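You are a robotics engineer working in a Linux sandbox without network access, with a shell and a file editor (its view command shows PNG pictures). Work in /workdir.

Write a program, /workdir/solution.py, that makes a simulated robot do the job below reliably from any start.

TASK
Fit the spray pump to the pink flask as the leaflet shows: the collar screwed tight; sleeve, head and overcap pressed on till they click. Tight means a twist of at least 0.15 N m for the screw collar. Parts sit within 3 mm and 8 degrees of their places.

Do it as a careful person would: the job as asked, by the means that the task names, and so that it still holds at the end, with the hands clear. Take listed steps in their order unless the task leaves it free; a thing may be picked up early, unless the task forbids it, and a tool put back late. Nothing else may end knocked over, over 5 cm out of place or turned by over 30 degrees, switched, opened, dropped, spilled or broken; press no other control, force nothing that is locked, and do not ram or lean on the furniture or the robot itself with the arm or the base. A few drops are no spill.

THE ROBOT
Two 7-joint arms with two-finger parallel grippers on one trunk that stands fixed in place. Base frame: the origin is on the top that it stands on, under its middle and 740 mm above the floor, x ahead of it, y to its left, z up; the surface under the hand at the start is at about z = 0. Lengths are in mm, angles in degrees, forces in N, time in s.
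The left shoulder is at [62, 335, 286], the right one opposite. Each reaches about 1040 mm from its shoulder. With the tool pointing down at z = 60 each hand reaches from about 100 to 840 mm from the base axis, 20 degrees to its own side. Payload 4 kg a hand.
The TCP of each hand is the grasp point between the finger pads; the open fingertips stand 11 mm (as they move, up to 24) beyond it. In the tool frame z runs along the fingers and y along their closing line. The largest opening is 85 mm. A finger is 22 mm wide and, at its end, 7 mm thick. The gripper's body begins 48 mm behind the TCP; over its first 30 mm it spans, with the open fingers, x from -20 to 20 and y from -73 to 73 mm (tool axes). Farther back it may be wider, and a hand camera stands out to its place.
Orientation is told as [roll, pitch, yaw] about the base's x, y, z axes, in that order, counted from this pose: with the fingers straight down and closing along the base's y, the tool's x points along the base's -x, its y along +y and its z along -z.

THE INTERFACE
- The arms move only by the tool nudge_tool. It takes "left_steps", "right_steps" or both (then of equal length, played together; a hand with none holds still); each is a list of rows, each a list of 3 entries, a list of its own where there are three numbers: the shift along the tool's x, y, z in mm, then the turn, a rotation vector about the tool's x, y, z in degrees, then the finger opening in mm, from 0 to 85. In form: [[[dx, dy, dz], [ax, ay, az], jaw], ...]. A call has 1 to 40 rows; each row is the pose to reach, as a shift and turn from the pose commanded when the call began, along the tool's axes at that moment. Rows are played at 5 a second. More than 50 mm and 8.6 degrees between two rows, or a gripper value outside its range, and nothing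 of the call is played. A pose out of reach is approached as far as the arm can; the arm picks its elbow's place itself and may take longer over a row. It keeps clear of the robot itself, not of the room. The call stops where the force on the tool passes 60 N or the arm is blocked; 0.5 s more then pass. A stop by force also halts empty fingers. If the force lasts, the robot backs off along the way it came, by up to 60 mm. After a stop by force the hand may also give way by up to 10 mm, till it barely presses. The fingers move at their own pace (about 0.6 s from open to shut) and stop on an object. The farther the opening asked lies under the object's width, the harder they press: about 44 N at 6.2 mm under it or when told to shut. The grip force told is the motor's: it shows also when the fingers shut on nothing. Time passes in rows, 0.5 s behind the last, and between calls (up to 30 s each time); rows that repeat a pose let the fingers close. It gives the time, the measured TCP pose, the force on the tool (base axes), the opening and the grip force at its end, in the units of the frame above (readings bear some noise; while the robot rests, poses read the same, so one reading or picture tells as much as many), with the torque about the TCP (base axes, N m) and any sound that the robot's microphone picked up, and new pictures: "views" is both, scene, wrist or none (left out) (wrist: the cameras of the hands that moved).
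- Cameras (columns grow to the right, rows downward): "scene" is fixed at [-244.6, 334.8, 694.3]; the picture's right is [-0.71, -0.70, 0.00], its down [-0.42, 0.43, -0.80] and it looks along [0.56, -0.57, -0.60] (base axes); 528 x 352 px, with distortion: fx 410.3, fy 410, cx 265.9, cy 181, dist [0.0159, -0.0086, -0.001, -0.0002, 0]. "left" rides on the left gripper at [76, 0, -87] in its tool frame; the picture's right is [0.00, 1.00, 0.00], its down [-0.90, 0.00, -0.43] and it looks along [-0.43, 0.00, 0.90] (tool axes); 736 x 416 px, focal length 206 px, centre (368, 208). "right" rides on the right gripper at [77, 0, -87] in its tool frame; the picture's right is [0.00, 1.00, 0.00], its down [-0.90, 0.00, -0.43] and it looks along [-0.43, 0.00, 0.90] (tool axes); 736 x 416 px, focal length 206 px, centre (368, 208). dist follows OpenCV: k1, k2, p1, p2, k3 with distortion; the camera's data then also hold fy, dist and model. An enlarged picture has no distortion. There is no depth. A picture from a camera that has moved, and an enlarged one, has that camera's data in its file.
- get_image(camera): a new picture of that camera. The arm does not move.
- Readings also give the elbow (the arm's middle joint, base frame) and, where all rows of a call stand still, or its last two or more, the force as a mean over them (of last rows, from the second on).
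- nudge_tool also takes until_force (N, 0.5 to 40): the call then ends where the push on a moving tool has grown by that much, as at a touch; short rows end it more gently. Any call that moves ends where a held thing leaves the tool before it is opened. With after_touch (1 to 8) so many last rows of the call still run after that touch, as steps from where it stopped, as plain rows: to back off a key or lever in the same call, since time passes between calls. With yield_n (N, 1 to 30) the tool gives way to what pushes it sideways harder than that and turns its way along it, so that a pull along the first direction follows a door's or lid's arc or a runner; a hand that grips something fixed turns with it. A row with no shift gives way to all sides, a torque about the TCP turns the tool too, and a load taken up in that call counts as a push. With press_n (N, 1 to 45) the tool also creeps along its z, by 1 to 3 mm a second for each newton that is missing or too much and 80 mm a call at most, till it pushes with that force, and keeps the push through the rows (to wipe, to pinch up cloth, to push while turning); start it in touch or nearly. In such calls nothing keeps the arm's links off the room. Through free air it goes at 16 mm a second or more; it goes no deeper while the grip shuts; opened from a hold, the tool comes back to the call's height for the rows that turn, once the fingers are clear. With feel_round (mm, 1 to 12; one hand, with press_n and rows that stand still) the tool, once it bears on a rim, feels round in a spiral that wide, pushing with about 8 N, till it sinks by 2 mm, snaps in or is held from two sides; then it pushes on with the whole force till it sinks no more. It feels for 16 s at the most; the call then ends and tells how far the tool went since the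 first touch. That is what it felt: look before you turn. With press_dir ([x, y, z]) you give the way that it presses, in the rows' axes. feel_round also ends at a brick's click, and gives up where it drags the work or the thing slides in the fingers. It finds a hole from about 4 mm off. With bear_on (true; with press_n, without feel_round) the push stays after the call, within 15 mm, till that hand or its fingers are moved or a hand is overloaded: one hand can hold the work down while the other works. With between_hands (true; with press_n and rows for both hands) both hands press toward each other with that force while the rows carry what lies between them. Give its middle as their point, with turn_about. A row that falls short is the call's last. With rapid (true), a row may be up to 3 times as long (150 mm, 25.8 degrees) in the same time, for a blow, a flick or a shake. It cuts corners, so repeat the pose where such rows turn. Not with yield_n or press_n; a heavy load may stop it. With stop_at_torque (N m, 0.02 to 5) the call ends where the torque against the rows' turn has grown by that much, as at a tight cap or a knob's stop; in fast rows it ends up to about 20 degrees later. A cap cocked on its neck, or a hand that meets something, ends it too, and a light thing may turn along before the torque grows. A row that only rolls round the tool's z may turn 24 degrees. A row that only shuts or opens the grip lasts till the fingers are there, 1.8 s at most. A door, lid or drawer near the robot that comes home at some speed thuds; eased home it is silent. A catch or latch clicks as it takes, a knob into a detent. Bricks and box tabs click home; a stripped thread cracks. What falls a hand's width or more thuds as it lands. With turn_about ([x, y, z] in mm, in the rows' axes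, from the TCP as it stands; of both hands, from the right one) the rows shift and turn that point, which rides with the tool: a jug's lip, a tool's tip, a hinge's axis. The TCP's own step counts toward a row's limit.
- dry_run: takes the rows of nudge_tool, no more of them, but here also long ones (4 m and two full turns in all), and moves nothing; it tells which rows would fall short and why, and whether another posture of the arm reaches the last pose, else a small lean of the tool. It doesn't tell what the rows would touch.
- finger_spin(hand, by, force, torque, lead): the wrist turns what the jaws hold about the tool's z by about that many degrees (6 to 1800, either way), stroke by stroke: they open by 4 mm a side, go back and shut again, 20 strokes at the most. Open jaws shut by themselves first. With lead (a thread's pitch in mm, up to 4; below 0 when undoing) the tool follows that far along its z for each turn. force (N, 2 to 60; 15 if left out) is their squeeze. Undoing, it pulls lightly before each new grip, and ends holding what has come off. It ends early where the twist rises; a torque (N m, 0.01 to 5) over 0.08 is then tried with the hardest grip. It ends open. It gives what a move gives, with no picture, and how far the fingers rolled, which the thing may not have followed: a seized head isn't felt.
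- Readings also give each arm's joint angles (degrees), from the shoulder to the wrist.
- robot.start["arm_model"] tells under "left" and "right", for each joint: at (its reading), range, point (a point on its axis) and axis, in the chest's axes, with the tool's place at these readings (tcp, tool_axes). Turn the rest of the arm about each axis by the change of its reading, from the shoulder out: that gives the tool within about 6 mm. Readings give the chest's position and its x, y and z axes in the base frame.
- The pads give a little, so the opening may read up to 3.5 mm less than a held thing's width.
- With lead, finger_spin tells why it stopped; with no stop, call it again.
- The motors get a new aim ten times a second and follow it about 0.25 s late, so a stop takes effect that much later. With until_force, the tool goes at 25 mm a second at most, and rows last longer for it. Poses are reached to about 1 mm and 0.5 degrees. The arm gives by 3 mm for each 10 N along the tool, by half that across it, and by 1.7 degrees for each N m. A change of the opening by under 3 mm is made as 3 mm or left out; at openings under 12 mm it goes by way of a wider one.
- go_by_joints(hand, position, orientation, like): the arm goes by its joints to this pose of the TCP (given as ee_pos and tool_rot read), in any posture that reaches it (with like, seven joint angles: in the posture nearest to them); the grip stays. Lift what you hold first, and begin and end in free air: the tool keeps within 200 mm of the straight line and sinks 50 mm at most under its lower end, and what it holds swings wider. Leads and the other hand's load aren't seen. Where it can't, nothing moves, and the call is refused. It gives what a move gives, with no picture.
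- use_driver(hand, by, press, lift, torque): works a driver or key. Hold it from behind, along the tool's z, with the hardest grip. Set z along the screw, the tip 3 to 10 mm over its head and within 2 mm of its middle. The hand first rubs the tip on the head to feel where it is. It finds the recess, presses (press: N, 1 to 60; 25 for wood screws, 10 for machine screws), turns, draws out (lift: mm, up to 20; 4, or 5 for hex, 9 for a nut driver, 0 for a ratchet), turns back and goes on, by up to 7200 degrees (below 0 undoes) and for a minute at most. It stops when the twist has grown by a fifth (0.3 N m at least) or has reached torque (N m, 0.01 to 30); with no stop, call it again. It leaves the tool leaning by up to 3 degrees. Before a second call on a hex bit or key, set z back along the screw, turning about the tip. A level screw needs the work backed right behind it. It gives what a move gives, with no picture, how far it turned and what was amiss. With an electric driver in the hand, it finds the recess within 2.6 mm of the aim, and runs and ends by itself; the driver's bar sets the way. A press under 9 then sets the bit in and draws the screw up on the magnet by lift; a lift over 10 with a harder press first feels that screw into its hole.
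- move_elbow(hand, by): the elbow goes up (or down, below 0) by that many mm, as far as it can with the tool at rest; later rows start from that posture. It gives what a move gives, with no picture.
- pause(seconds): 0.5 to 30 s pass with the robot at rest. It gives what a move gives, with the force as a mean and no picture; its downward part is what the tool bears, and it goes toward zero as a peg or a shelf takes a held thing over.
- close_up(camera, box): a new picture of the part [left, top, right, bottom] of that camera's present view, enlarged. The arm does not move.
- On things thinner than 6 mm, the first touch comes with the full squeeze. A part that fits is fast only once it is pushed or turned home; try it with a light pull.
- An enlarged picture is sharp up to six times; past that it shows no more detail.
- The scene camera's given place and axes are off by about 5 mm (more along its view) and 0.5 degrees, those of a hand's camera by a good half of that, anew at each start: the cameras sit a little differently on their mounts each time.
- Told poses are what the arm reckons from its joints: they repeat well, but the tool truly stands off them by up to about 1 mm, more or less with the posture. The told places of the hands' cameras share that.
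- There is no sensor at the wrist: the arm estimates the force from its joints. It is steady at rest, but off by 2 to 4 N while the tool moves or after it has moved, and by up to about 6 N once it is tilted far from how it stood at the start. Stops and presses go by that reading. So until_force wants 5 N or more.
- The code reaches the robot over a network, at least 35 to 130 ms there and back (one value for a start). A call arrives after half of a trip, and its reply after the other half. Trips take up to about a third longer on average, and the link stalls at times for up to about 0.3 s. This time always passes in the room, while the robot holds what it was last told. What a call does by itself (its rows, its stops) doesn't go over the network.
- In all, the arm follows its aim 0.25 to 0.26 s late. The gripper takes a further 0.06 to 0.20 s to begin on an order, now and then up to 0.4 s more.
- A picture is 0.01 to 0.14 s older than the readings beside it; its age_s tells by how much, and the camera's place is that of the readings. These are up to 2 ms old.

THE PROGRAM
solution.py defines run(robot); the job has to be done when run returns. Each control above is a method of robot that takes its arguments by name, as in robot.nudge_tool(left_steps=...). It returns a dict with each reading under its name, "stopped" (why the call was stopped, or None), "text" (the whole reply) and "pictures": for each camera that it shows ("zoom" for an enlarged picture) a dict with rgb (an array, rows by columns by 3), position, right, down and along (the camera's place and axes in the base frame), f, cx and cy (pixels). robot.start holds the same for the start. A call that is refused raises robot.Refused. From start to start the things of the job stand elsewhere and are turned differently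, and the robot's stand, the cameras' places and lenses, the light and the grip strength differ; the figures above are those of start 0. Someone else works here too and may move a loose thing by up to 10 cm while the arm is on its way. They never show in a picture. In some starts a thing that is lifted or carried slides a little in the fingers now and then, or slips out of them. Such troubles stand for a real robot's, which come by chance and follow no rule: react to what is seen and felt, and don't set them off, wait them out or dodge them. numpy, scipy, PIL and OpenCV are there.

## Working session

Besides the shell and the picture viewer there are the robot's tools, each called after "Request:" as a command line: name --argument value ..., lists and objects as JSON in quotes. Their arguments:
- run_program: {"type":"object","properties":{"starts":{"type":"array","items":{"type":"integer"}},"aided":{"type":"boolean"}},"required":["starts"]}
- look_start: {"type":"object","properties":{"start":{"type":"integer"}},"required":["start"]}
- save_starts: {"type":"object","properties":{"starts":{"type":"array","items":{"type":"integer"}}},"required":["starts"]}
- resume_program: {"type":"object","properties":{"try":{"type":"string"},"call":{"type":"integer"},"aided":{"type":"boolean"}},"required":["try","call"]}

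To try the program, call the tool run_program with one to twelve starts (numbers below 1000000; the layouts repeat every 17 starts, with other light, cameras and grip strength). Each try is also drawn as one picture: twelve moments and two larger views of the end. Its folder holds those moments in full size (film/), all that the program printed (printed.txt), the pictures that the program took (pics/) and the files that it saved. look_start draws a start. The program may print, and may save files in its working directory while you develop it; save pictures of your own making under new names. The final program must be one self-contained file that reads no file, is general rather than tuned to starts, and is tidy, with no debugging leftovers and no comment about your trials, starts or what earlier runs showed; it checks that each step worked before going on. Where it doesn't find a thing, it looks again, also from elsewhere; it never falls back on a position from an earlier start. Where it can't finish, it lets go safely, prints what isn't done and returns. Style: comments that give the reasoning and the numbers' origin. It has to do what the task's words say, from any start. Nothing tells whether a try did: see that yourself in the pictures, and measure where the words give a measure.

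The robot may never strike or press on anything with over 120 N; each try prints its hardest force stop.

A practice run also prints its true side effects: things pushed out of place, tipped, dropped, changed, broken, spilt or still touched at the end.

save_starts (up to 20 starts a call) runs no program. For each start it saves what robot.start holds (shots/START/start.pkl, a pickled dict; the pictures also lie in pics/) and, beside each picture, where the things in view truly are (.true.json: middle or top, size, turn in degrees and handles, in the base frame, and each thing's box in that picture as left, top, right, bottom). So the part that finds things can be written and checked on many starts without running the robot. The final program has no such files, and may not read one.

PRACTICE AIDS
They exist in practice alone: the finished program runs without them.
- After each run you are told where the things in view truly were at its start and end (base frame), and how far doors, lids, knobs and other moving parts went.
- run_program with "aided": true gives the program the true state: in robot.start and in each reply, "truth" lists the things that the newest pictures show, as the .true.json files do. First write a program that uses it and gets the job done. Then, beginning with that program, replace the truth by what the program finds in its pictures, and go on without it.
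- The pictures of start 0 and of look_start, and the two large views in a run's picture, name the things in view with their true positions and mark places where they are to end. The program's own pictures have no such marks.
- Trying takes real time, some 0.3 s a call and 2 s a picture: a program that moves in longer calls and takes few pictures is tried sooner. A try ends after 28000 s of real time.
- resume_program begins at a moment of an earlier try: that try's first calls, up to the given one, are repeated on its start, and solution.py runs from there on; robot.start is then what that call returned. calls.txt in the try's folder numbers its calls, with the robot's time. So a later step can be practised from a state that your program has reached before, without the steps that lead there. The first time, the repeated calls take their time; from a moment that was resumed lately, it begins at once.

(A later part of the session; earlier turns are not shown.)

View /workdir/runs/035_start61/film.png

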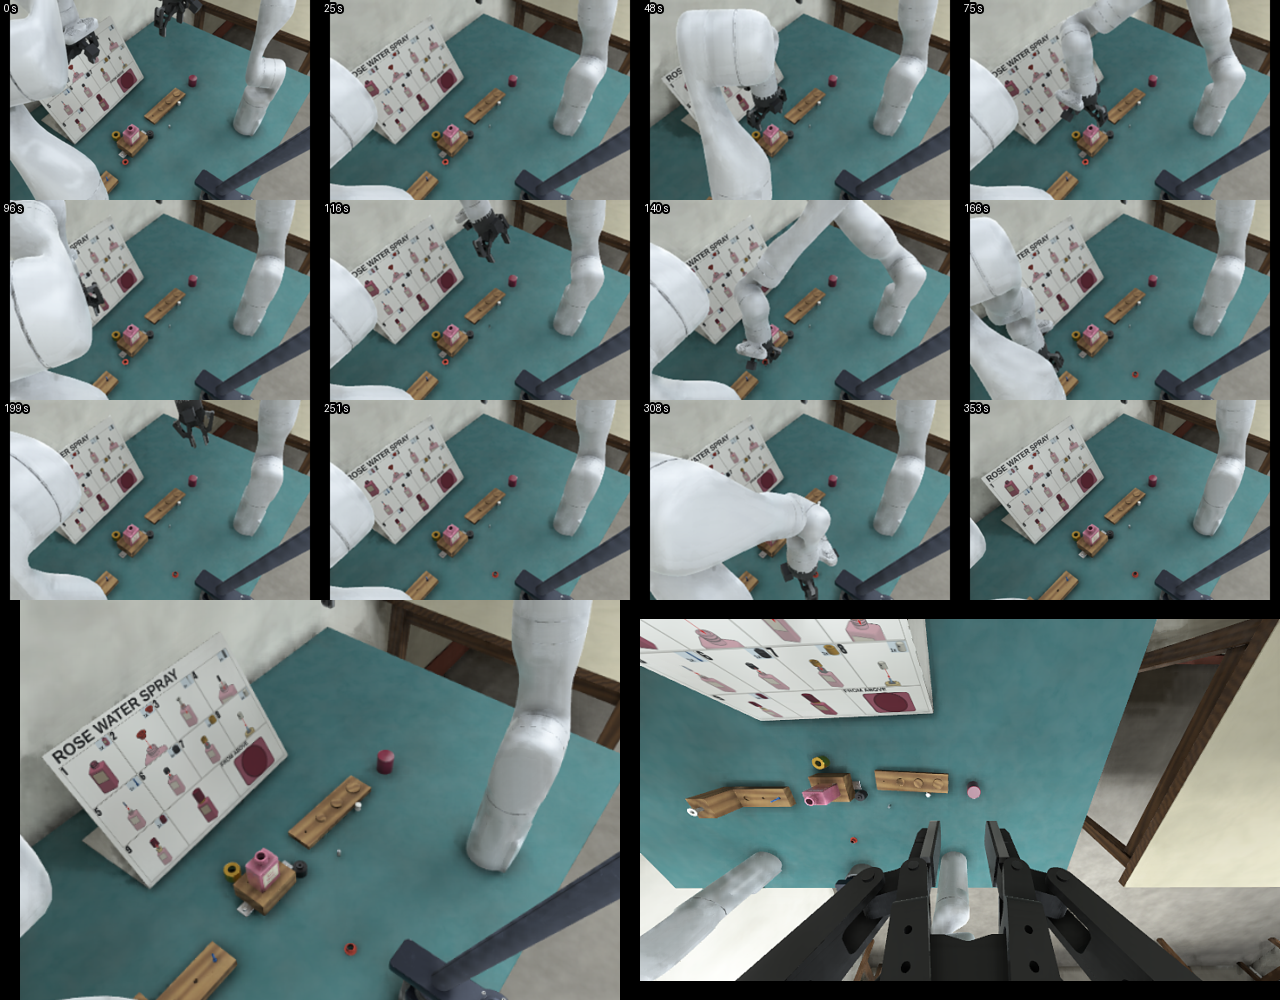

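```bash
cd /workdir && cat src/50_bench.py src/55_scout.py; cat dev/t19.py | head -50
```

```text
# ---------------------------------------------------------------------------
# Moving about and looking
# ---------------------------------------------------------------------------

def in_the_way(solids, eye, target, radius):
    """Those solids that may hide some of what lies within radius of the target."""
    sight = np.linspace(target, eye, 25)
    slack = np.linalg.norm(eye - target) / 40
    return [solid for solid in solids if solid.distance(sight).min() < radius + slack]


class Bench:
    """Both arms, and what is known to stand on the table."""

    def __init__(self, robot):
        self.robot = robot
        self.arms = Arm(robot, "left"), Arm(robot, "right")
        self.things = {}

    def other(self, arm):
        return self.arms[arm is self.arms[0]]

    def solids(self, without=()):
        return TRUNK + [solid for key, solids in self.things.items() if key not in without for solid in solids]

    def around(self, arm, without=()):
        """All that an arm has to keep off."""
        other = self.other(arm)
        held = [other.held.moved(*other.pose)] if other.held else []
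        return [TABLE] + self.solids(without) + other.solids() + held

    def unfold(self):
        """Brings both arms home with their elbows up, whatever posture they had."""
        for arm in self.arms:
            self.lift(arm)
        waiting = sorted(self.arms, key=lambda arm: -arm.outward * arm.pose.origin[1])
        for arm in waiting * 2:
            if arm.pose.gap_to(arm.home)[0] > 10:
                self.rehome(arm)

    def lift(self, arm):
        # go_by_joints may sink by 50 mm, and the leaflet is 265 high.
        arm.play(line(arm.pose, arm.over(arm.pose, 400), 40))

    def rehome(self, arm):
        """If the other arm is in the way of this, the arm stays where it is."""
        rpy = Rotation.from_matrix(arm.home.axes @ DOWN).as_euler("xyz", degrees=True)
        with suppress(self.robot.Refused):
            arm.read(self.robot.go_by_joints(
                hand=arm.side, position=arm.home.origin.tolist(), orientation=rpy.tolist(),
                like=[0, 15, 0, 80, 0, 90, 0]))

    def travel(self, arm, goal, without=(), then=()):
        """Takes the arm to a pose in free air; False if there is no way, or if it
        could not go on to the poses that are to come then."""
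        poses = arm.route(goal, self.around(arm, without))
        if poses is None or not arm.can_follow(poses, then):
            return False
        arm.follow(poses)
        return True

    def rest(self, arm):
        if arm.pose.gap_to(arm.home)[0] > 10:
            if not self.travel(arm, arm.home):
                self.lift(arm)
            # The third joint shows how far the elbow has wandered to the side.
            if arm.pose.gap_to(arm.home)[0] > 10 or abs(arm.joints[2]) > 30:
                self.rehome(arm)

    def view(self, arm, points, margin, without=()):
        """A picture from where the arm is, with what may hide parts of it."""
        view, target = arm.picture(points, margin), points.mean(0)
        solids = self.solids(without) + self.other(arm).solids() + arm.solids()
        return view.behind(in_the_way(solids, view.eye, target, np.ptp(points, axis=0).max() + margin))

    def vantages(self, arm, points, distance, elevations, unlike, without, side):
        """Poses from which the arm's camera sees the points, with their costs.

        Later elevations in the list cost more, so does a bearing off the side asked
        for, and so does a line of sight within 60 degrees of one from an eye in unlike,
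        since it tells little new.
        """
        target, solids, found = points.mean(0), self.solids(without) + self.other(arm).solids(), []
        now = arm.posture(arm.pose)
        for rank, elevation in enumerate(elevations):
            for bearing in (side or 0) + np.arange(0, 360, 30 if elevation < 90 else 360):
                eye = target + distance * heading(bearing, elevation)
                apart = np.array([angle(eye - target, other - target) for other in unlike])
                if (apart < 20).any():
                    continue
                camera = arm.mount.but(eye=eye, solids=in_the_way(solids, eye, target, 40))
                cost = 0.6 * rank + 8 * camera.hidden(points).mean() + np.maximum(60 - apart, 0).sum() / 12
                cost += 0 if side is None else abs(wrap(bearing - side)) / 10
                for lean, yaw in itertools.product((0, 25), range(0, 360, 30)):
                    axes = swing(-UP, heading(bearing + 180, lean - 90)) @ turn(UP, yaw) @ DOWN
                    pose = Pose(eye - axes @ arm.mount.eye, axes)
                    u, v = arm.camera(pose).project(target)
                    # The fingers fill the picture from row 195 down.
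                    if 90 < u < 646 and 65 < v < 150 and arm.strain(pose) < np.inf:
                        way = (np.linalg.norm(pose.origin - arm.pose.origin) / 400
                               + (abs(arm.posture(pose)[2] - now[2]) / 120 if now else 0))
                        found.append((cost + lean / 50 + arm.strain(pose) + way, pose))
        return found

    def look(self, arm, points, margin, distance=200, elevations=(55, 70, 40), unlike=(), without=(), side=None):
        """A picture of the points from the best place that the arm can reach, or None."""
        # The fingers may open or shut there, for what comes next.
        hand = np.concatenate([hand_points(opening)[::5] for opening in (0, 45, 85)])
        for reach in (distance, 1.5 * distance):
            options, tries = self.vantages(arm, points, reach, elevations, unlike, without, side), 0
            for _, pose in sorted(options, key=lambda option: option[0]):
                if clearance(arm.outline(pose, hand), self.around(arm)) > 18:
                    if self.travel(arm, pose):
                        return self.view(arm, points, margin, without)
                    tries += 1
                    if tries == 8:
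                        break
        return None

    def looks(self, arm, count, points, margin, views=(), **options):
        """The views so far, and up to so many more from other sides."""
        views = list(views)
        for _ in range(count):
            view = self.look(arm, points, margin, unlike=[view.eye for view in views], **options)
            views += [view] if view else []
        if not views:
            raise Trouble("there is no place to look from")
        return views

    def nearer(self, point):
        """The arm that has the easier reach to a point, with the other one at rest."""
        arm = min(self.arms, key=lambda arm: np.linalg.norm((point - arm.shoulder)[:2]))
        self.rest(self.other(arm))
        return arm


# ---------------------------------------------------------------------------
# Finding the things
# ---------------------------------------------------------------------------

class Scout(Bench):
    """Knows where the fixtures stand and where the loose parts were last seen."""

    def __init__(self, robot):
        super().__init__(robot)
        self.places, self.spots, self.loose = {}, {}, list(PARTS)
        self.rim, self.surveys = None, 0

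    def stand(self, fixture, place):
        self.places[fixture] = place
        self.things[fixture] = [box for box in fixture.stood(*place) if box.most[2] > 1]

    def on_table(self, points):
        """Points given along and across the flask, +y toward the leaflet, in the base frame."""
        x, y, yaw = self.places[FLASK]
        return np.asarray(points, float) @ turn(UP, yaw).T + [x, y, 0]

    def explore(self):
        self.unfold()
        views = []
        # Wide pictures from high up, where nothing can be in the arms' way.
        for x, y, height in ((480, 120, 420), (340, 200, 470), (580, 200, 400)):
            for arm in self.arms:
                views.append(arm.picture())
                if self.travel(arm, Pose(np.array([x, y * arm.outward, height], float),
                                         turn(UP, 180 - 90 * arm.outward) @ DOWN)):
                    views.append(arm.picture())
                self.rest(arm)
            flask, seen = place_fixture(FLASK, views, grid(450, 600, step=15) + [500, 0])
            leaflet, read = place_fixture(LEAFLET, views, grid(450, 600, step=40) + [500, 0], facing=flask)
            if seen > 0.25 and read > 0.4:
                break
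        else:
            raise Trouble("the flask or the leaflet does not show")
        flask[2] += 180 * (abs(wrap(flask[2] - leaflet[2])) > 90)
        for fixture, place in ((FLASK, flask), (WALLS, flask), (LEAFLET, leaflet)):
            self.stand(fixture, place)
        self.rim = np.append(flask[:2], RIM)
        self.things[NECK] = [Piece(NECK, self.rim)]
        for arm in self.arms:
            self.calibrate(arm)
        self.survey(views)

    def calibrate(self, arm):
        """Pictures of the neck from several rolls, heights and sides tell the camera's
        place on the hand apart from the neck's place on the table."""
        self.rest(self.other(arm))
        outward, views, neck = azimuth(self.rim - arm.shoulder), [], self.rim + grid(8, 8, 0, step=8)
        for shift in (0, 25):
            for roll, height in ((-135, 60), (-45, 100), (45, 60), (135 - 2 * shift, 100)):
                pose = Pose(self.rim + (height + shift) * UP, turn(UP, outward + 180 + roll + shift) @ DOWN)
                if self.travel(arm, pose):
                    views.append(self.view(arm, neck, 18, [NECK]))
            for distance, elevation in ((220, 45), (320, 65)):
                views = self.looks(arm, 1, neck, 18, views, distance=distance, elevations=(elevation, 55),
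                                   without=[NECK])
            found = calibrate(views, self.rim)
            if found:
                arm.camera_error, self.rim = found
                self.things[NECK] = [Piece(NECK, self.rim)]
                self.stand(FLASK, np.append(self.rim[:2], self.places[FLASK][2]))
                return
        raise Trouble("the flask's neck does not show")

    def survey(self, wide=()):
        """Pictures the table tile by tile, to place the holders and to spot the loose parts.
        Each survey looks from other places, and every third takes in the table's ends."""
        shift = (0, 70, -70)[self.surveys % 3]
        columns = np.arange(-330, 331, 220) if self.surveys % 3 < 2 else np.arange(-550, 551, 220)
        rows = (-90, 90) if self.surveys % 3 < 2 else (-230, -60, 110)
        self.surveys += 1
        tiles = []
        for i, x in enumerate(columns):
            for y in rows[::(-1) ** i]:
                tile = self.on_table(grid(110, 90, 0, step=45) + [x + shift / 2, y, 0])
                arm = self.nearer(tile.mean(0))
                view = self.look(arm, tile, 8, 400, (90, 75, 60, 45) if shift == 0 else (75, 90, 60, 45))
                if view:
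                    tiles.append(view.but(solids=arm.solids() + self.other(arm).solids()))
        self.stand(FLASK, refine_fixture(FLASK, tiles, self.places[FLASK], off=3))
        area, taken = self.on_table(grid(420, 170, 0, step=12))[:, :2], list(self.things[FLASK])
        for holder in HOLDERS:
            place, seen = place_fixture(holder, tiles + list(wide), area, taken)
            if seen > 0.35:
                self.stand(holder, refine_fixture(holder, tiles, place))
            taken += self.things.get(holder, [])
        glass, stand, *tabs = self.things[FLASK]
        covers = self.solids([FLASK, WALLS, *HOLDERS, *PARTS]) + [glass, *tabs]
        wood = [stand] + [box for holder in HOLDERS for box in self.things.get(holder, [])]
        table = Box((-740, -415, -1), (740, 415, 200), self.on_table([0, 0, 0]), turn(UP, self.places[FLASK][2]))
        self.spots = sightings([tile.behind(covers) for tile in tiles], self.loose, wood, table)
        for part, spots in self.spots.items():
            # How it lies is not known yet, so the hands keep off all that it may take up.
            reach = max(part.shape.radius, min(part.shape.high / 2, 14)) + 5
            self.things[part] = [Box(spot - [reach, reach, 30], spot + reach) for spot in spots[:1]]

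    def levels(self, point, radius):
        """The heights on which a part may rest near a point."""
        levels = {0}
        for fixture in (FLASK, *HOLDERS):
            for box in self.things.get(fixture, []):
                if box.distance(np.append(point[:2], box.centre[2])) < radius and box.most[2] < point[2] + 25:
                    levels |= {round(box.most[2]), *fixture.floors}
        return sorted(levels)

    def examine(self, part, point):
        """How the part lies near a point, or None if it isn't there."""
        arm, shape = self.nearer(point), part.shape
        levels, perched = self.levels(point, shape.radius), np.linalg.norm(point - self.rim) < 45
        if perched:
            # On the neck it may have caught at any height.
            levels += list(point[2] - shape.middle + np.arange(-12, 13, 4))
        points = point + grid(5, 5, 3, step=3)
        # Of the pump body in its socket only the top shows, but it may lie flat, too.
        margin = Piece(shape, point).size / 2 + 10 if point[2] < 60 else 30
        views = self.looks(arm, 2, points, margin, without=[part])
        best, flipped = recognise(part, views, point, levels)
        if best.support > 0.3 and (best.support < 0.5 or part is not SPRING and best.score < flipped.score + 8):
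            # Only a look at one of its ends tells which end that is.
            sideways = [point + sign * 200 * unit(np.cross(best.piece.axis, UP) + 0.8 * UP) for sign in (1, -1)]
            view = self.look(arm, points, margin, elevations=(40, 55), without=[part],
                             unlike=[view.eye for view in views] + sideways)
            views += [view] if view else []
            best, flipped = recognise(part, views, point, levels)
        # The spring has no sharp outline, and the stand's grey tabs look much like it.
        if (best.support < (0.36 if part is SPRING else 0.45) or colour_share(part, views, best.piece) < 0.2
                or clearance(best.piece.centre[None], self.things[FLASK]) < 1.5):
            return None
        for holder in HOLDERS:
            if clearance(best.piece.rings(), self.things.get(holder, [])) < 20:
                self.stand(holder, refine_fixture(
                    holder, [view.but(solids=[best.piece]) for view in views], self.places[holder], off=2))
        # The level that it rests on is known better than the cameras tell its height.
        drops = np.array(levels) - best.piece.rings(24)[:, 2].min()
        drop = drops[np.argmin(np.abs(drops))]
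        return best.piece.shifted(drop * UP * (abs(drop) < 3.5 and not perched))

    def locate(self, part):
        """Finds a loose part: where it was last seen, and else by surveying anew."""
        for attempt in range(5):
            if attempt:
                self.survey()
            for point in self.spots[part][:3 if attempt else 1]:
                piece = self.examine(part, point)
                if piece:
                    self.things[part], self.spots[part] = [piece], [piece.at(part.shape.high / 2)]
                    return piece
        raise Missing(f"the {part.name} is nowhere to be seen")
from t8 import *
PL=pickle.load(open('pl.pkl','rb')); RR=pickle.load(open('rec.pkl','rb'))
class R:
    def __init__(s,l): s.start=pickle.load(open(f'/workdir/shots/{l}/start.pkl','rb'))
def bench(l):
    r=L[l]; T=tr(r)['first']; b=Fitter(R(l))
    for n,f in FIX.items(): b.stand(f,np.array(T[n]['centre'][:2]+[T[n]['yaw']]))
    b.stand(WALLS,b.places[FLASK]); b.rim=np.append(b.places[FLASK][:2],RIM); b.things[NECK]=[Piece(NECK,b.rim)]
    P={}
    for n,p in NAMES.items():
        pc=Piece(p.shape,*RR[r][n]); t=tr(r)['last'][n]
        if l==7 and p is SLEEVE: pc=Piece(p.shape,T[n]['centre'][:2]+[0.])
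        else: pc=pc.shifted(np.array(t['centre'])-pc.at(p.shape.high/2) if (l,p)!=(6,HEAD) else 0)
        z=pc.rings(24)[:,2].min(); lv=np.array([0,8,12,16]); pc=pc.shifted(UP*(lv-z)[np.argmin(abs(lv-z))])
        P[p]=pc; b.things[p]=[pc]
    return b,P
def first(b,p,pc):
    g=b.goals(p)
    for name,goals,lying,free in (('F',{a:g for a in b.arms},False,p.free),('S',{a:b.table_goals(a,pc,False) for a in b.arms},False,1),('L',{a:b.table_goals(a,pc,True) for a in b.arms},True,1)):
        gr=next(b.grasps(p,pc,goals,lying,free),None)
        if gr: return name,gr
    return None,None
def job(l):
    b,P=bench(l); out=[]
    for p in PARTS:
        t0=time.time(); name,g=first(b,p,P[p])
        if g:
            pose=pose_for(g.hold.held,g.piece,g.spin); h=g.hold.held; lean=np.degrees(np.arctan2(h.axis[0],-h.axis[2]))
            room=Hands(g.hold.width,g.opening).room(pose,b.solids([p])); low=pose.place(hand_points(g.hold.width))[:,2].min()
            if l==1 or name!='F' or abs(lean)>1 or room<5 or g.hold.cost>1 or pose.tilt>2: out.append(f"{p.name} {name}{g.arm.side[0]} a{lean:.0f} t{pose.tilt:.0f} c{g.hold.cost:.1f} x{h.centre[0]:.1f} room{room:.1f} low{low:.1f} {time.time()-t0:.0f}s")
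        else: out.append(p.name+f' NONE {time.time()-t0:.0f}s')
        b.loose.remove(p); b.things[p]=[Piece(p.shape,b.rim+p.seat*UP)]
    return l,out
if __name__=='__main__':
    from multiprocessing import Pool
    with Pool(2) as Q:
        for l,out in Q.imap(job,range(17)): print(l,*out,sep=' | ')
```

```bash
cd /workdir; ls; wc -l src/*; ls tries 2>/dev/null | tail -30
```

```text
__pycache__
dev
layouts.txt
pics
runs
shots
solution.py
src
start0
    21 src/00_head.py
   274 src/10_solids.py
    98 src/20_things.py
   247 src/30_sight.py
   153 src/35_finding.py
   193 src/37_parts.py
   326 src/40_arm.py
    64 src/45_holds.py
   136 src/50_bench.py
   154 src/55_scout.py
   270 src/60_handling.py
   345 src/70_job.py
  2281 total
```

```bash
cd /workdir; cat src/00_head.py src/10_solids.py src/20_things.py
```

```text
"""Fit the spray pump to the pink flask, in the order of the leaflet."""

import copy
import heapq
import itertools
from collections import namedtuple
from contextlib import suppress

import cv2
import numpy as np
from scipy.ndimage import map_coordinates
from scipy.optimize import least_squares, minimize
from scipy.spatial.transform import Rotation


class Trouble(Exception):
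    """A step did not come out as planned."""


class Missing(Exception):
    """A thing can't be found, so that trying again is no use."""


# ---------------------------------------------------------------------------
# Solids
# ---------------------------------------------------------------------------

UP = np.array([0.0, 0.0, 1.0])


def unit(v):
    v = np.asarray(v, float)
    return v / (np.linalg.norm(v, axis=-1, keepdims=True) + 1e-12)


def turn(axis, degrees):
    """Rotation matrix about an axis."""
    return Rotation.from_rotvec(unit(axis) * degrees, degrees=True).as_matrix()


def angle(a, b):
    return float(np.degrees(np.arccos(np.clip(unit(a) @ unit(b), -1, 1))))


def heading(degrees, elevation=0.0):
    a, e = np.radians(degrees), np.radians(elevation)
    return np.array([np.cos(a) * np.cos(e), np.sin(a) * np.cos(e), np.sin(e)])


def azimuth(v):
    return float(np.degrees(np.arctan2(v[1], v[0])))


def wrap(degrees):
    return (degrees + 180.0) % 360.0 - 180.0


def swing(a, b):
    """The least rotation that takes direction a to direction b."""
    n = np.cross(a, b)
    if np.linalg.norm(n) < 1e-9:
        n = frame_about(a)[:, 0]
    return turn(n, angle(a, b))


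def frame_about(z):
    """Some right-handed frame (columns) whose third axis is z."""
    x = unit(np.cross(UP if abs(z[2]) < 0.9 else [0.0, 1.0, 0.0], z))
    return np.column_stack([x, np.cross(z, x), z])


class Box:
    """A block, given by its least and greatest corner in a frame of its own."""

    def __init__(self, low, high, origin=(0, 0, 0), axes=np.eye(3)):
        low, high = np.array(low, float), np.array(high, float)
        self.axes = axes
        self.half = np.abs(high - low) / 2
        self.centre = np.asarray(origin, float) + axes @ (low + high) / 2
        extent = np.abs(axes) @ self.half
        self.least, self.most = self.centre - extent, self.centre + extent
        self.size = 2 * np.linalg.norm(self.half)

    def moved(self, origin, axes):
        return Box(-self.half, self.half, origin + axes @ self.centre, axes @ self.axes)

    def carry(self, points, other):
        """Where points on it go when it takes the other's place."""
        return other.centre + (points - self.centre) @ self.axes @ other.axes.T

    def corners(self):
        signs = np.array(list(itertools.product((-1, 1), repeat=3)))
        return self.centre + (signs * self.half) @ self.axes.T

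    def surface(self, spacing):
        counts = np.ceil(2 * self.half / spacing).astype(int) + 1
        lattice = np.stack(np.meshgrid(*(np.linspace(-1, 1, n) for n in counts)), -1).reshape(-1, 3)
        return self.centre + (lattice[np.abs(lattice).max(1) == 1] * self.half) @ self.axes.T

    def distance(self, points):
        q = np.abs((points - self.centre) @ self.axes) - self.half
        return np.linalg.norm(np.maximum(q, 0), axis=-1) + np.minimum(q.max(-1), 0)

    def blocks(self, points, ends):
        """Which of the lines from the points to the ends pass through it."""
        o = (points - self.centre) @ self.axes
        d = (ends - points) @ self.axes + 1e-12
        t0, t1 = (-self.half - o) / d, (self.half - o) / d
        enter, leave = np.minimum(t0, t1).max(-1), np.maximum(t0, t1).min(-1)
        return (enter < leave) & (leave > 0) & (enter < 1)

    def edges(self, eye, spacing):
        """The edges that face the eye: points, tangents, outward directions and weights."""
        e, basis, rows = (eye - self.centre) @ self.axes, np.eye(3), []
        for k, a, b in itertools.product(range(3), (-1, 1), (-1, 1)):
            sides = np.array([a * basis[k - 1], b * basis[k - 2]])
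            facing = (sides @ e > np.abs(sides) @ self.half).sum()
            if facing:
                for t in np.arange(spacing / 2 - self.half[k], self.half[k], spacing):
                    rows.append([*(sides.sum(0) * self.half + t * basis[k]), *basis[k],
                                 *sides.sum(0), 1 / facing])
        rows = np.reshape(rows, (-1, 10))
        points, tangents, outward = (rows[:, i:i + 3] @ self.axes.T for i in (0, 3, 6))
        return points + self.centre, tangents, outward, rows[:, 9]


class Shape:
    """A turned solid.

    The profile is a closed line of (radius, height, weight) that runs up the
    outside and down the inside. The weight tells how plainly the ring at that
    corner shows where it is no outline.
    """

    # How wide (mm) pixels may be for its edges to show apart.
    detail = 0.35

    def __init__(self, profile):
        profile = np.array(profile, float)
        self.start, self.weight = profile[:, :2], profile[:, 2]
        self.end = np.roll(self.start, -1, axis=0)
        along = unit(self.end - self.start)
        self.normal = np.column_stack([along[:, 1], -along[:, 0]])
        self.radius = self.start[:, 0].max()
        self.low, self.high = self.start[:, 1].min(), self.start[:, 1].max()
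        self.squat = 2.5 * self.radius > self.high - self.low
        self.outer = (self.normal[:, 0] > 0.3) & (self.start[:, 0] + self.end[:, 0] > 0)
        # The area of its side view, and that area's middle height.
        (r0, h0), (r1, h1) = self.start[self.outer].T, self.end[self.outer].T
        strips = (r0 + r1) * (h1 - h0)
        self.area, self.middle = strips.sum(), strips @ (h0 + h1) / 2 / strips.sum()

    def radius_at(self, height):
        return self.start[self.outer & (self.start[:, 1] <= height), 0][-1]


class Coil(Shape):
    """A spring. Its turn about its axis isn't kept, since sliding it by up to half
    a pitch does as much."""

    detail = 0.14

    def __init__(self, radius, height, pitch, wire):
        super().__init__([(0, 0, 0), (radius, 0, 0), (radius, height, 0), (0, height, 0)])
        self.pitch, self.wire = pitch, wire

    def edges(self, eye, spacing):
        """Both sides of the wire, as rows of point, tangent, outward direction and weight."""
        r, rise = self.radius - self.wire / 2, self.pitch / (2 * np.pi)
        h = np.arange(self.wire / 2, self.high - self.wire / 2, abs(rise) * spacing / r)
        c, s = np.cos(h / rise), np.sin(h / rise)
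        points, tangents = np.column_stack([r * c, r * s, h]), unit(np.column_stack([-r * s, r * c, rise + 0 * h]))
        across = unit(np.cross(tangents, eye - points))
        # The far turns show only through the gaps of the near ones.
        weight = np.where(c * eye[0] + s * eye[1] > 0, 0.5, 0.25)
        return np.concatenate([np.column_stack([points + side * self.wire / 2 * across, tangents, side * across, weight])
                               for side in (1, -1)])


class Piece:
    """A turned solid at a place: foot is its height 0, axis points to its top."""

    def __init__(self, shape, foot, axis=UP):
        self.shape, self.foot, self.axis = shape, np.array(foot, float), unit(axis)
        ends = np.array([self.at(shape.low), self.at(shape.high)])
        extent = shape.radius * np.sqrt(np.maximum(1 - self.axis ** 2, 0))
        self.least, self.most = ends.min(0) - extent, ends.max(0) + extent
        self.size = np.hypot(2 * shape.radius, shape.high - shape.low)

    def at(self, height):
        return self.foot + height * self.axis

    @property
    def centre(self):
        return self.at(self.shape.middle)

    @property
    def tilt(self):
        return angle(self.axis, UP)

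    def moved(self, origin, axes):
        return Piece(self.shape, origin + axes @ self.foot, axes @ self.axis)

    def shifted(self, by):
        return Piece(self.shape, self.foot + by, self.axis)

    def flipped(self):
        return Piece(self.shape, self.at(self.shape.high), -self.axis)

    def carry(self, points, other):
        return other.foot + (points - self.foot) @ swing(self.axis, other.axis).T

    def seen_from(self, origin, axes):
        return Piece(self.shape, axes.T @ (self.foot - origin), axes.T @ self.axis)

    def rings(self, count=12):
        """Points round each corner of the profile."""
        a = np.arange(count) * 2 * np.pi / count
        ring = np.column_stack([np.cos(a), np.sin(a), 0 * a]) @ frame_about(self.axis).T
        return np.concatenate([self.at(h) + r * ring for r, h in self.shape.start if r > 0])

    def distance(self, points):
        """Distance to its outside, taken as a stack of cylinders."""
        h = (points - self.foot) @ self.axis
        r = np.sqrt(np.maximum(((points - self.foot) ** 2).sum(-1) - h * h, 0))
        best = np.full(h.shape, np.inf)
        shape = self.shape
        for (r0, h0), (r1, h1) in zip(shape.start[shape.outer], shape.end[shape.outer]):
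            dr, dh = r - max(r0, r1), np.maximum(h0 - h, h - h1)
            outside = np.hypot(np.maximum(dr, 0), np.maximum(dh, 0))
            best = np.minimum(best, outside + np.minimum(np.maximum(dr, dh), 0))
        return best

    def blocks(self, points, ends):
        """Which of the lines from the points to the ends meet its surface."""
        axes = frame_about(self.axis)
        o, d = (points - self.foot) @ axes, (ends - points) @ axes + 1e-12
        oo, od, dd = [(u[:, :2] * v[:, :2]).sum(1)[:, None] for u, v in ((o, o), (o, d), (d, d))]
        oz, dz = o[:, 2:], d[:, 2:]
        (r0, h0), (r1, h1) = self.shape.start.T, self.shape.end.T
        flat = h0 == h1
        t = (h0[flat] - oz) / dz
        r = np.sqrt(np.maximum(oo + 2 * t * od + t * t * dd, 0))
        hit = ((t > 0) & (t < 1) & ((r - r0[flat]) * (r - r1[flat]) < 0)).any(1)
        # On a cone the radius is linear in the height, which makes a quadratic in t.
        r0, h0, r1, h1 = (v[~flat & (r0 + r1 > 0)] for v in (r0, h0, r1, h1))
        slope = (r1 - r0) / (h1 - h0)
        k0, k1 = r0 + slope * (oz - h0), slope * dz
        a, b, c = dd - k1 * k1 + 1e-12, od - k0 * k1, oo - k0 * k0
        real = b * b > a * c
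        root = np.sqrt(np.where(real, b * b - a * c, 0))
        for t in ((-b - root) / a, (-b + root) / a):
            h = oz + t * dz
            hit |= (real & (t > 0) & (t < 1) & ((h - h0) * (h - h1) < 0)).any(1)
        return hit

    def edges(self, eye, spacing):
        """As for a box: the rings at the profile's corners, and the side lines."""
        shape, axes = self.shape, frame_about(self.axis)
        e = (eye - self.foot) @ axes
        if isinstance(shape, Coil):
            rows = shape.edges(e, spacing)
            return self.foot + rows[:, :3] @ axes.T, rows[:, 3:6] @ axes.T, rows[:, 6:9] @ axes.T, rows[:, 9]
        toward, reach = np.arctan2(e[1], e[0]), np.hypot(e[0], e[1]) + 1e-9
        rows = []
        corner_normal = unit(shape.normal + np.roll(shape.normal, 1, axis=0))
        for (r, h), (nr, nh), weight in zip(shape.start, corner_normal, shape.weight):
            if r > 0:
                n = max(10, int(2 * np.pi * r / spacing))
                a = toward + (np.arange(n) + 0.5) * 2 * np.pi / n
                c, s, one = np.cos(a), np.sin(a), np.ones(n)
                rows.append(np.column_stack([r * c, r * s, h * one, -s, c, 0 * one,
                                             nr * c, nr * s, nh * one, weight * one]))
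        for i in np.flatnonzero(shape.outer):
            (r0, h0), (r1, h1), (nr, nh) = shape.start[i], shape.end[i], shape.normal[i]
            # A cone's side lines are where its surface lies edge-on to the eye.
            cos = (r0 - nh / nr * (e[2] - h0)) / reach
            n = int(np.hypot(r1 - r0, h1 - h0) / spacing)
            if abs(cos) < 1 and n:
                k, one = (np.arange(n) + 0.5) / n, np.ones(n)
                r, h = r0 + k * (r1 - r0), h0 + k * (h1 - h0)
                for a in (toward - np.arccos(cos), toward + np.arccos(cos)):
                    c, s = np.cos(a) * one, np.sin(a) * one
                    rows.append(np.column_stack([r * c, r * s, h, -nh * c, -nh * s, nr * one,
                                                 nr * c, nr * s, nh * one, 0.7 * one]))
        rows = np.concatenate(rows)
        points, tangents, outward = (rows[:, i:i + 3] @ axes.T for i in (0, 3, 6))
        points += self.foot
        lifted = points + 0.05 * outward
        keep = ~self.blocks(lifted, eye)
        lifted = lifted[keep]
        outline = ~self.blocks(lifted, 2 * lifted - eye)
        weight = np.where(outline, 1.0, rows[keep, 9])
        used = weight > 0
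        return points[keep][used], tangents[keep][used], outward[keep][used], weight[used]


# ---------------------------------------------------------------------------
# The things of the job, as measured in enlarged pictures
# ---------------------------------------------------------------------------

class Part:
    """A part of the pump. Heights on the part count from its foot.

    entry:   its foot's height over the flask's rim where the close fit begins
    let_go:  that height where it is let go
    seat:    that height when it is home
    bands:   from and to which height the pads can take it, the best first
    free:    how much of its foot the fingers must leave free, to put it on
    """

    def __init__(self, name, colour, profile, entry, let_go, seat, bands, free):
        self.name, self.colour, self.shape = name, colour, Shape(profile)
        self.entry, self.let_go, self.seat, self.bands, self.free = entry, let_go, seat, bands, free


SEAL = Part("seal", "red",
            [(6.6, 0, 1), (7.3, 0.8, 0), (7.3, 8, 0), (11, 8, 0.3), (11, 10, 0.4),
             (6.3, 10, 0.3), (5.3, 9, 0.7), (5.3, 0, 1)],
            entry=0, let_go=-3.5, seat=-8, bands=[(8, 10), (0.8, 8)], free=4.5)
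BODY = Part("pump body", "white",
            [(0, 0, 0), (1.1, 0, 0), (1.8, 2, 0), (1.8, 60, 0), (2.8, 60, 0), (5, 65, 0), (5, 90, 0),
             (10.6, 90, 0.5), (10.6, 92, 0.5), (4.8, 92, 0.7), (3.7, 90.6, 0.6), (3.7, 66, 0), (0, 66, 0)],
            entry=-58, let_go=-84, seat=-88, bands=[(90, 92), (65, 90)], free=66)
SPRING = Part("spring", "grey", [(0, 0, 0), (3.1, 0, 0), (3.1, 18, 0), (0, 18, 0)],
              entry=4, let_go=-3.5, seat=-22, bands=[(0, 18)], free=9)
PISTON = Part("piston", "blue",
              [(0, 0, 0), (2.6, 0, 0), (3.45, 1, 0), (3.45, 6, 0.3), (2, 8, 0), (2, 27, 0),
               (1.2, 28, 0.2), (0, 28, 0)],
              entry=4, let_go=-3.6, seat=-4, bands=[(8, 27)], free=14)
COLLAR = Part("collar", "black",
              [(12, 0, 0.5), (13.65, 0, 0.5), (13.65, 20, 0.5), (7, 20, 0.4), (7, 25, 0.7),
               (2.65, 25, 0.8), (2.65, 17, 0.5), (12, 17, 0)],
              entry=7, let_go=-6, seat=-13, bands=[(0, 20)], free=4)
SLEEVE = Part("sleeve", "gold",
              [(14.2, 0, 0.7), (15.85, 0, 0.7), (15.85, 21.7, 0.2), (15.1, 22.5, 0.6),
               (7.85, 22.5, 0.9), (7.85, 20.5, 0.7), (14.2, 20.5, 0)],
              entry=7, let_go=-11, seat=-13, bands=[(0, 21.7)], free=5)
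HEAD = Part("head", "white",
            [(3.3, 0, 1), (6.5, 0, 0.5), (6.5, 13, 0.5), (5.5, 14, 0.5), (0, 14, 0),
             (0, 8, 0), (2.3, 8, 0), (2.3, 1, 0)],
            entry=24, let_go=15, seat=16.7, bands=[(0, 13)], free=2)
OVERCAP = Part("overcap", "crimson",
               [(16.5, 0, 0.7), (18.6, 0, 0.7), (18.6, 39.5, 0.5), (17.1, 41, 0.5), (0, 41, 0),
                (0, 39, 0), (16.5, 39, 0)],
               entry=10, let_go=-2, seat=-4, bands=[(0, 39.5)], free=5)
# Against the table the spring is found as a solid; against the fingers only its wire tells it.
WIRE = Coil(3.05, 18, 2.17, 0.65)
PARTS = (SEAL, BODY, SPRING, PISTON, COLLAR, SLEEVE, HEAD, OVERCAP)

# The flask's neck, with the rim at height 0, and the rim's height over the table.
NECK = Shape([(7.5, -15, 0), (11.2, -15, 0), (11.2, -0.6, 0), (10.6, 0, 0.4), (8.1, 0, 0.3), (7.5, -0.6, 1)])
RIM = 108.0


class Fixture:
    """A larger thing, as boxes that stand on the table with their length along x.

    faces:   the boxes that it is known by, with their colours
    rest:    further boxes that the hands have to keep off
    floors:  how high the floors of its sockets lie
    """

    def __init__(self, name, faces, rest=(), floors=()):
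        self.name, self.faces, self.floors = name, faces, floors
        self.boxes = [box for box, _ in faces] + list(rest)

    def stood(self, x, y, yaw):
        return [box.moved(np.array([x, y, 0.0]), turn(UP, yaw)) for box in self.boxes]


# The flask in its stand, which is bolted down by a tab at each end.
FLASK = Fixture("flask", [(Box((-25, -18, 36), (25, 18, 93)), "pink"), (Box((-45, -36, 0), (45, 36, 36)), "wood")],
                [Box((-67, -11, 0), (67, 11, 3)), Box((-61, -5, 0), (61, 5, 6))])
PUMP_HOLDER = Fixture("pump holder", [(Box((-92, -28, 0), (92, 28, 20)), "wood"),
                                      (Box((-92, -28, 20), (-46, 28, 82)), "wood")], floors=(8, 16))
CLOSURE_HOLDER = Fixture("closure holder", [(Box((-100, -28, 0), (100, 28, 12)), "wood")],
                         [Box((-87, -14.5, 12), (87, 14.5, 17))])
HOLDERS = (PUMP_HOLDER, CLOSURE_HOLDER)
# An A3 board that leans back, toward +y, with bare table before it. It is placed by colour
# alone, so the hands keep off a wider board, as well as off its foot and its prop.
LEAN = (0, -96, 0), turn((1, 0, 0), 62)
LEAFLET = Fixture("leaflet", [(Box((-210, 0, -2), (210, 299, 0), *LEAN), "print"),
                              (Box((-210, -140, -1), (210, -100, 0)), "table")],
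                  [Box((-250, 0, -8), (250, 310, 0), *LEAN), Box((-230, -96, 0), (230, 105, 6)),
                   Box((-230, 0, 0), (230, 105, 170))])
TABLE = Box((-2000, -2000, -100), (2000, 2000, 0))
# The flask stands amid a table of 1500 x 850, and a wall may stand at its far edge or its ends.
WALLS = Fixture("walls", [], [Box((-900, 420, 0), (900, 520, 1500)), Box((-845, -430, 0), (-745, 520, 1500)),
                              Box((745, -430, 0), (845, 520, 1500))])
# The robot's post, its plate, and the feet of the arms.
TRUNK = [Box((-35, -35, 0), (35, 35, 1200)), Box((-70, -70, 0), (70, 70, 25)),
         Box((10, 280, 0), (110, 380, 200)), Box((10, -380, 0), (110, -280, 200))]
```

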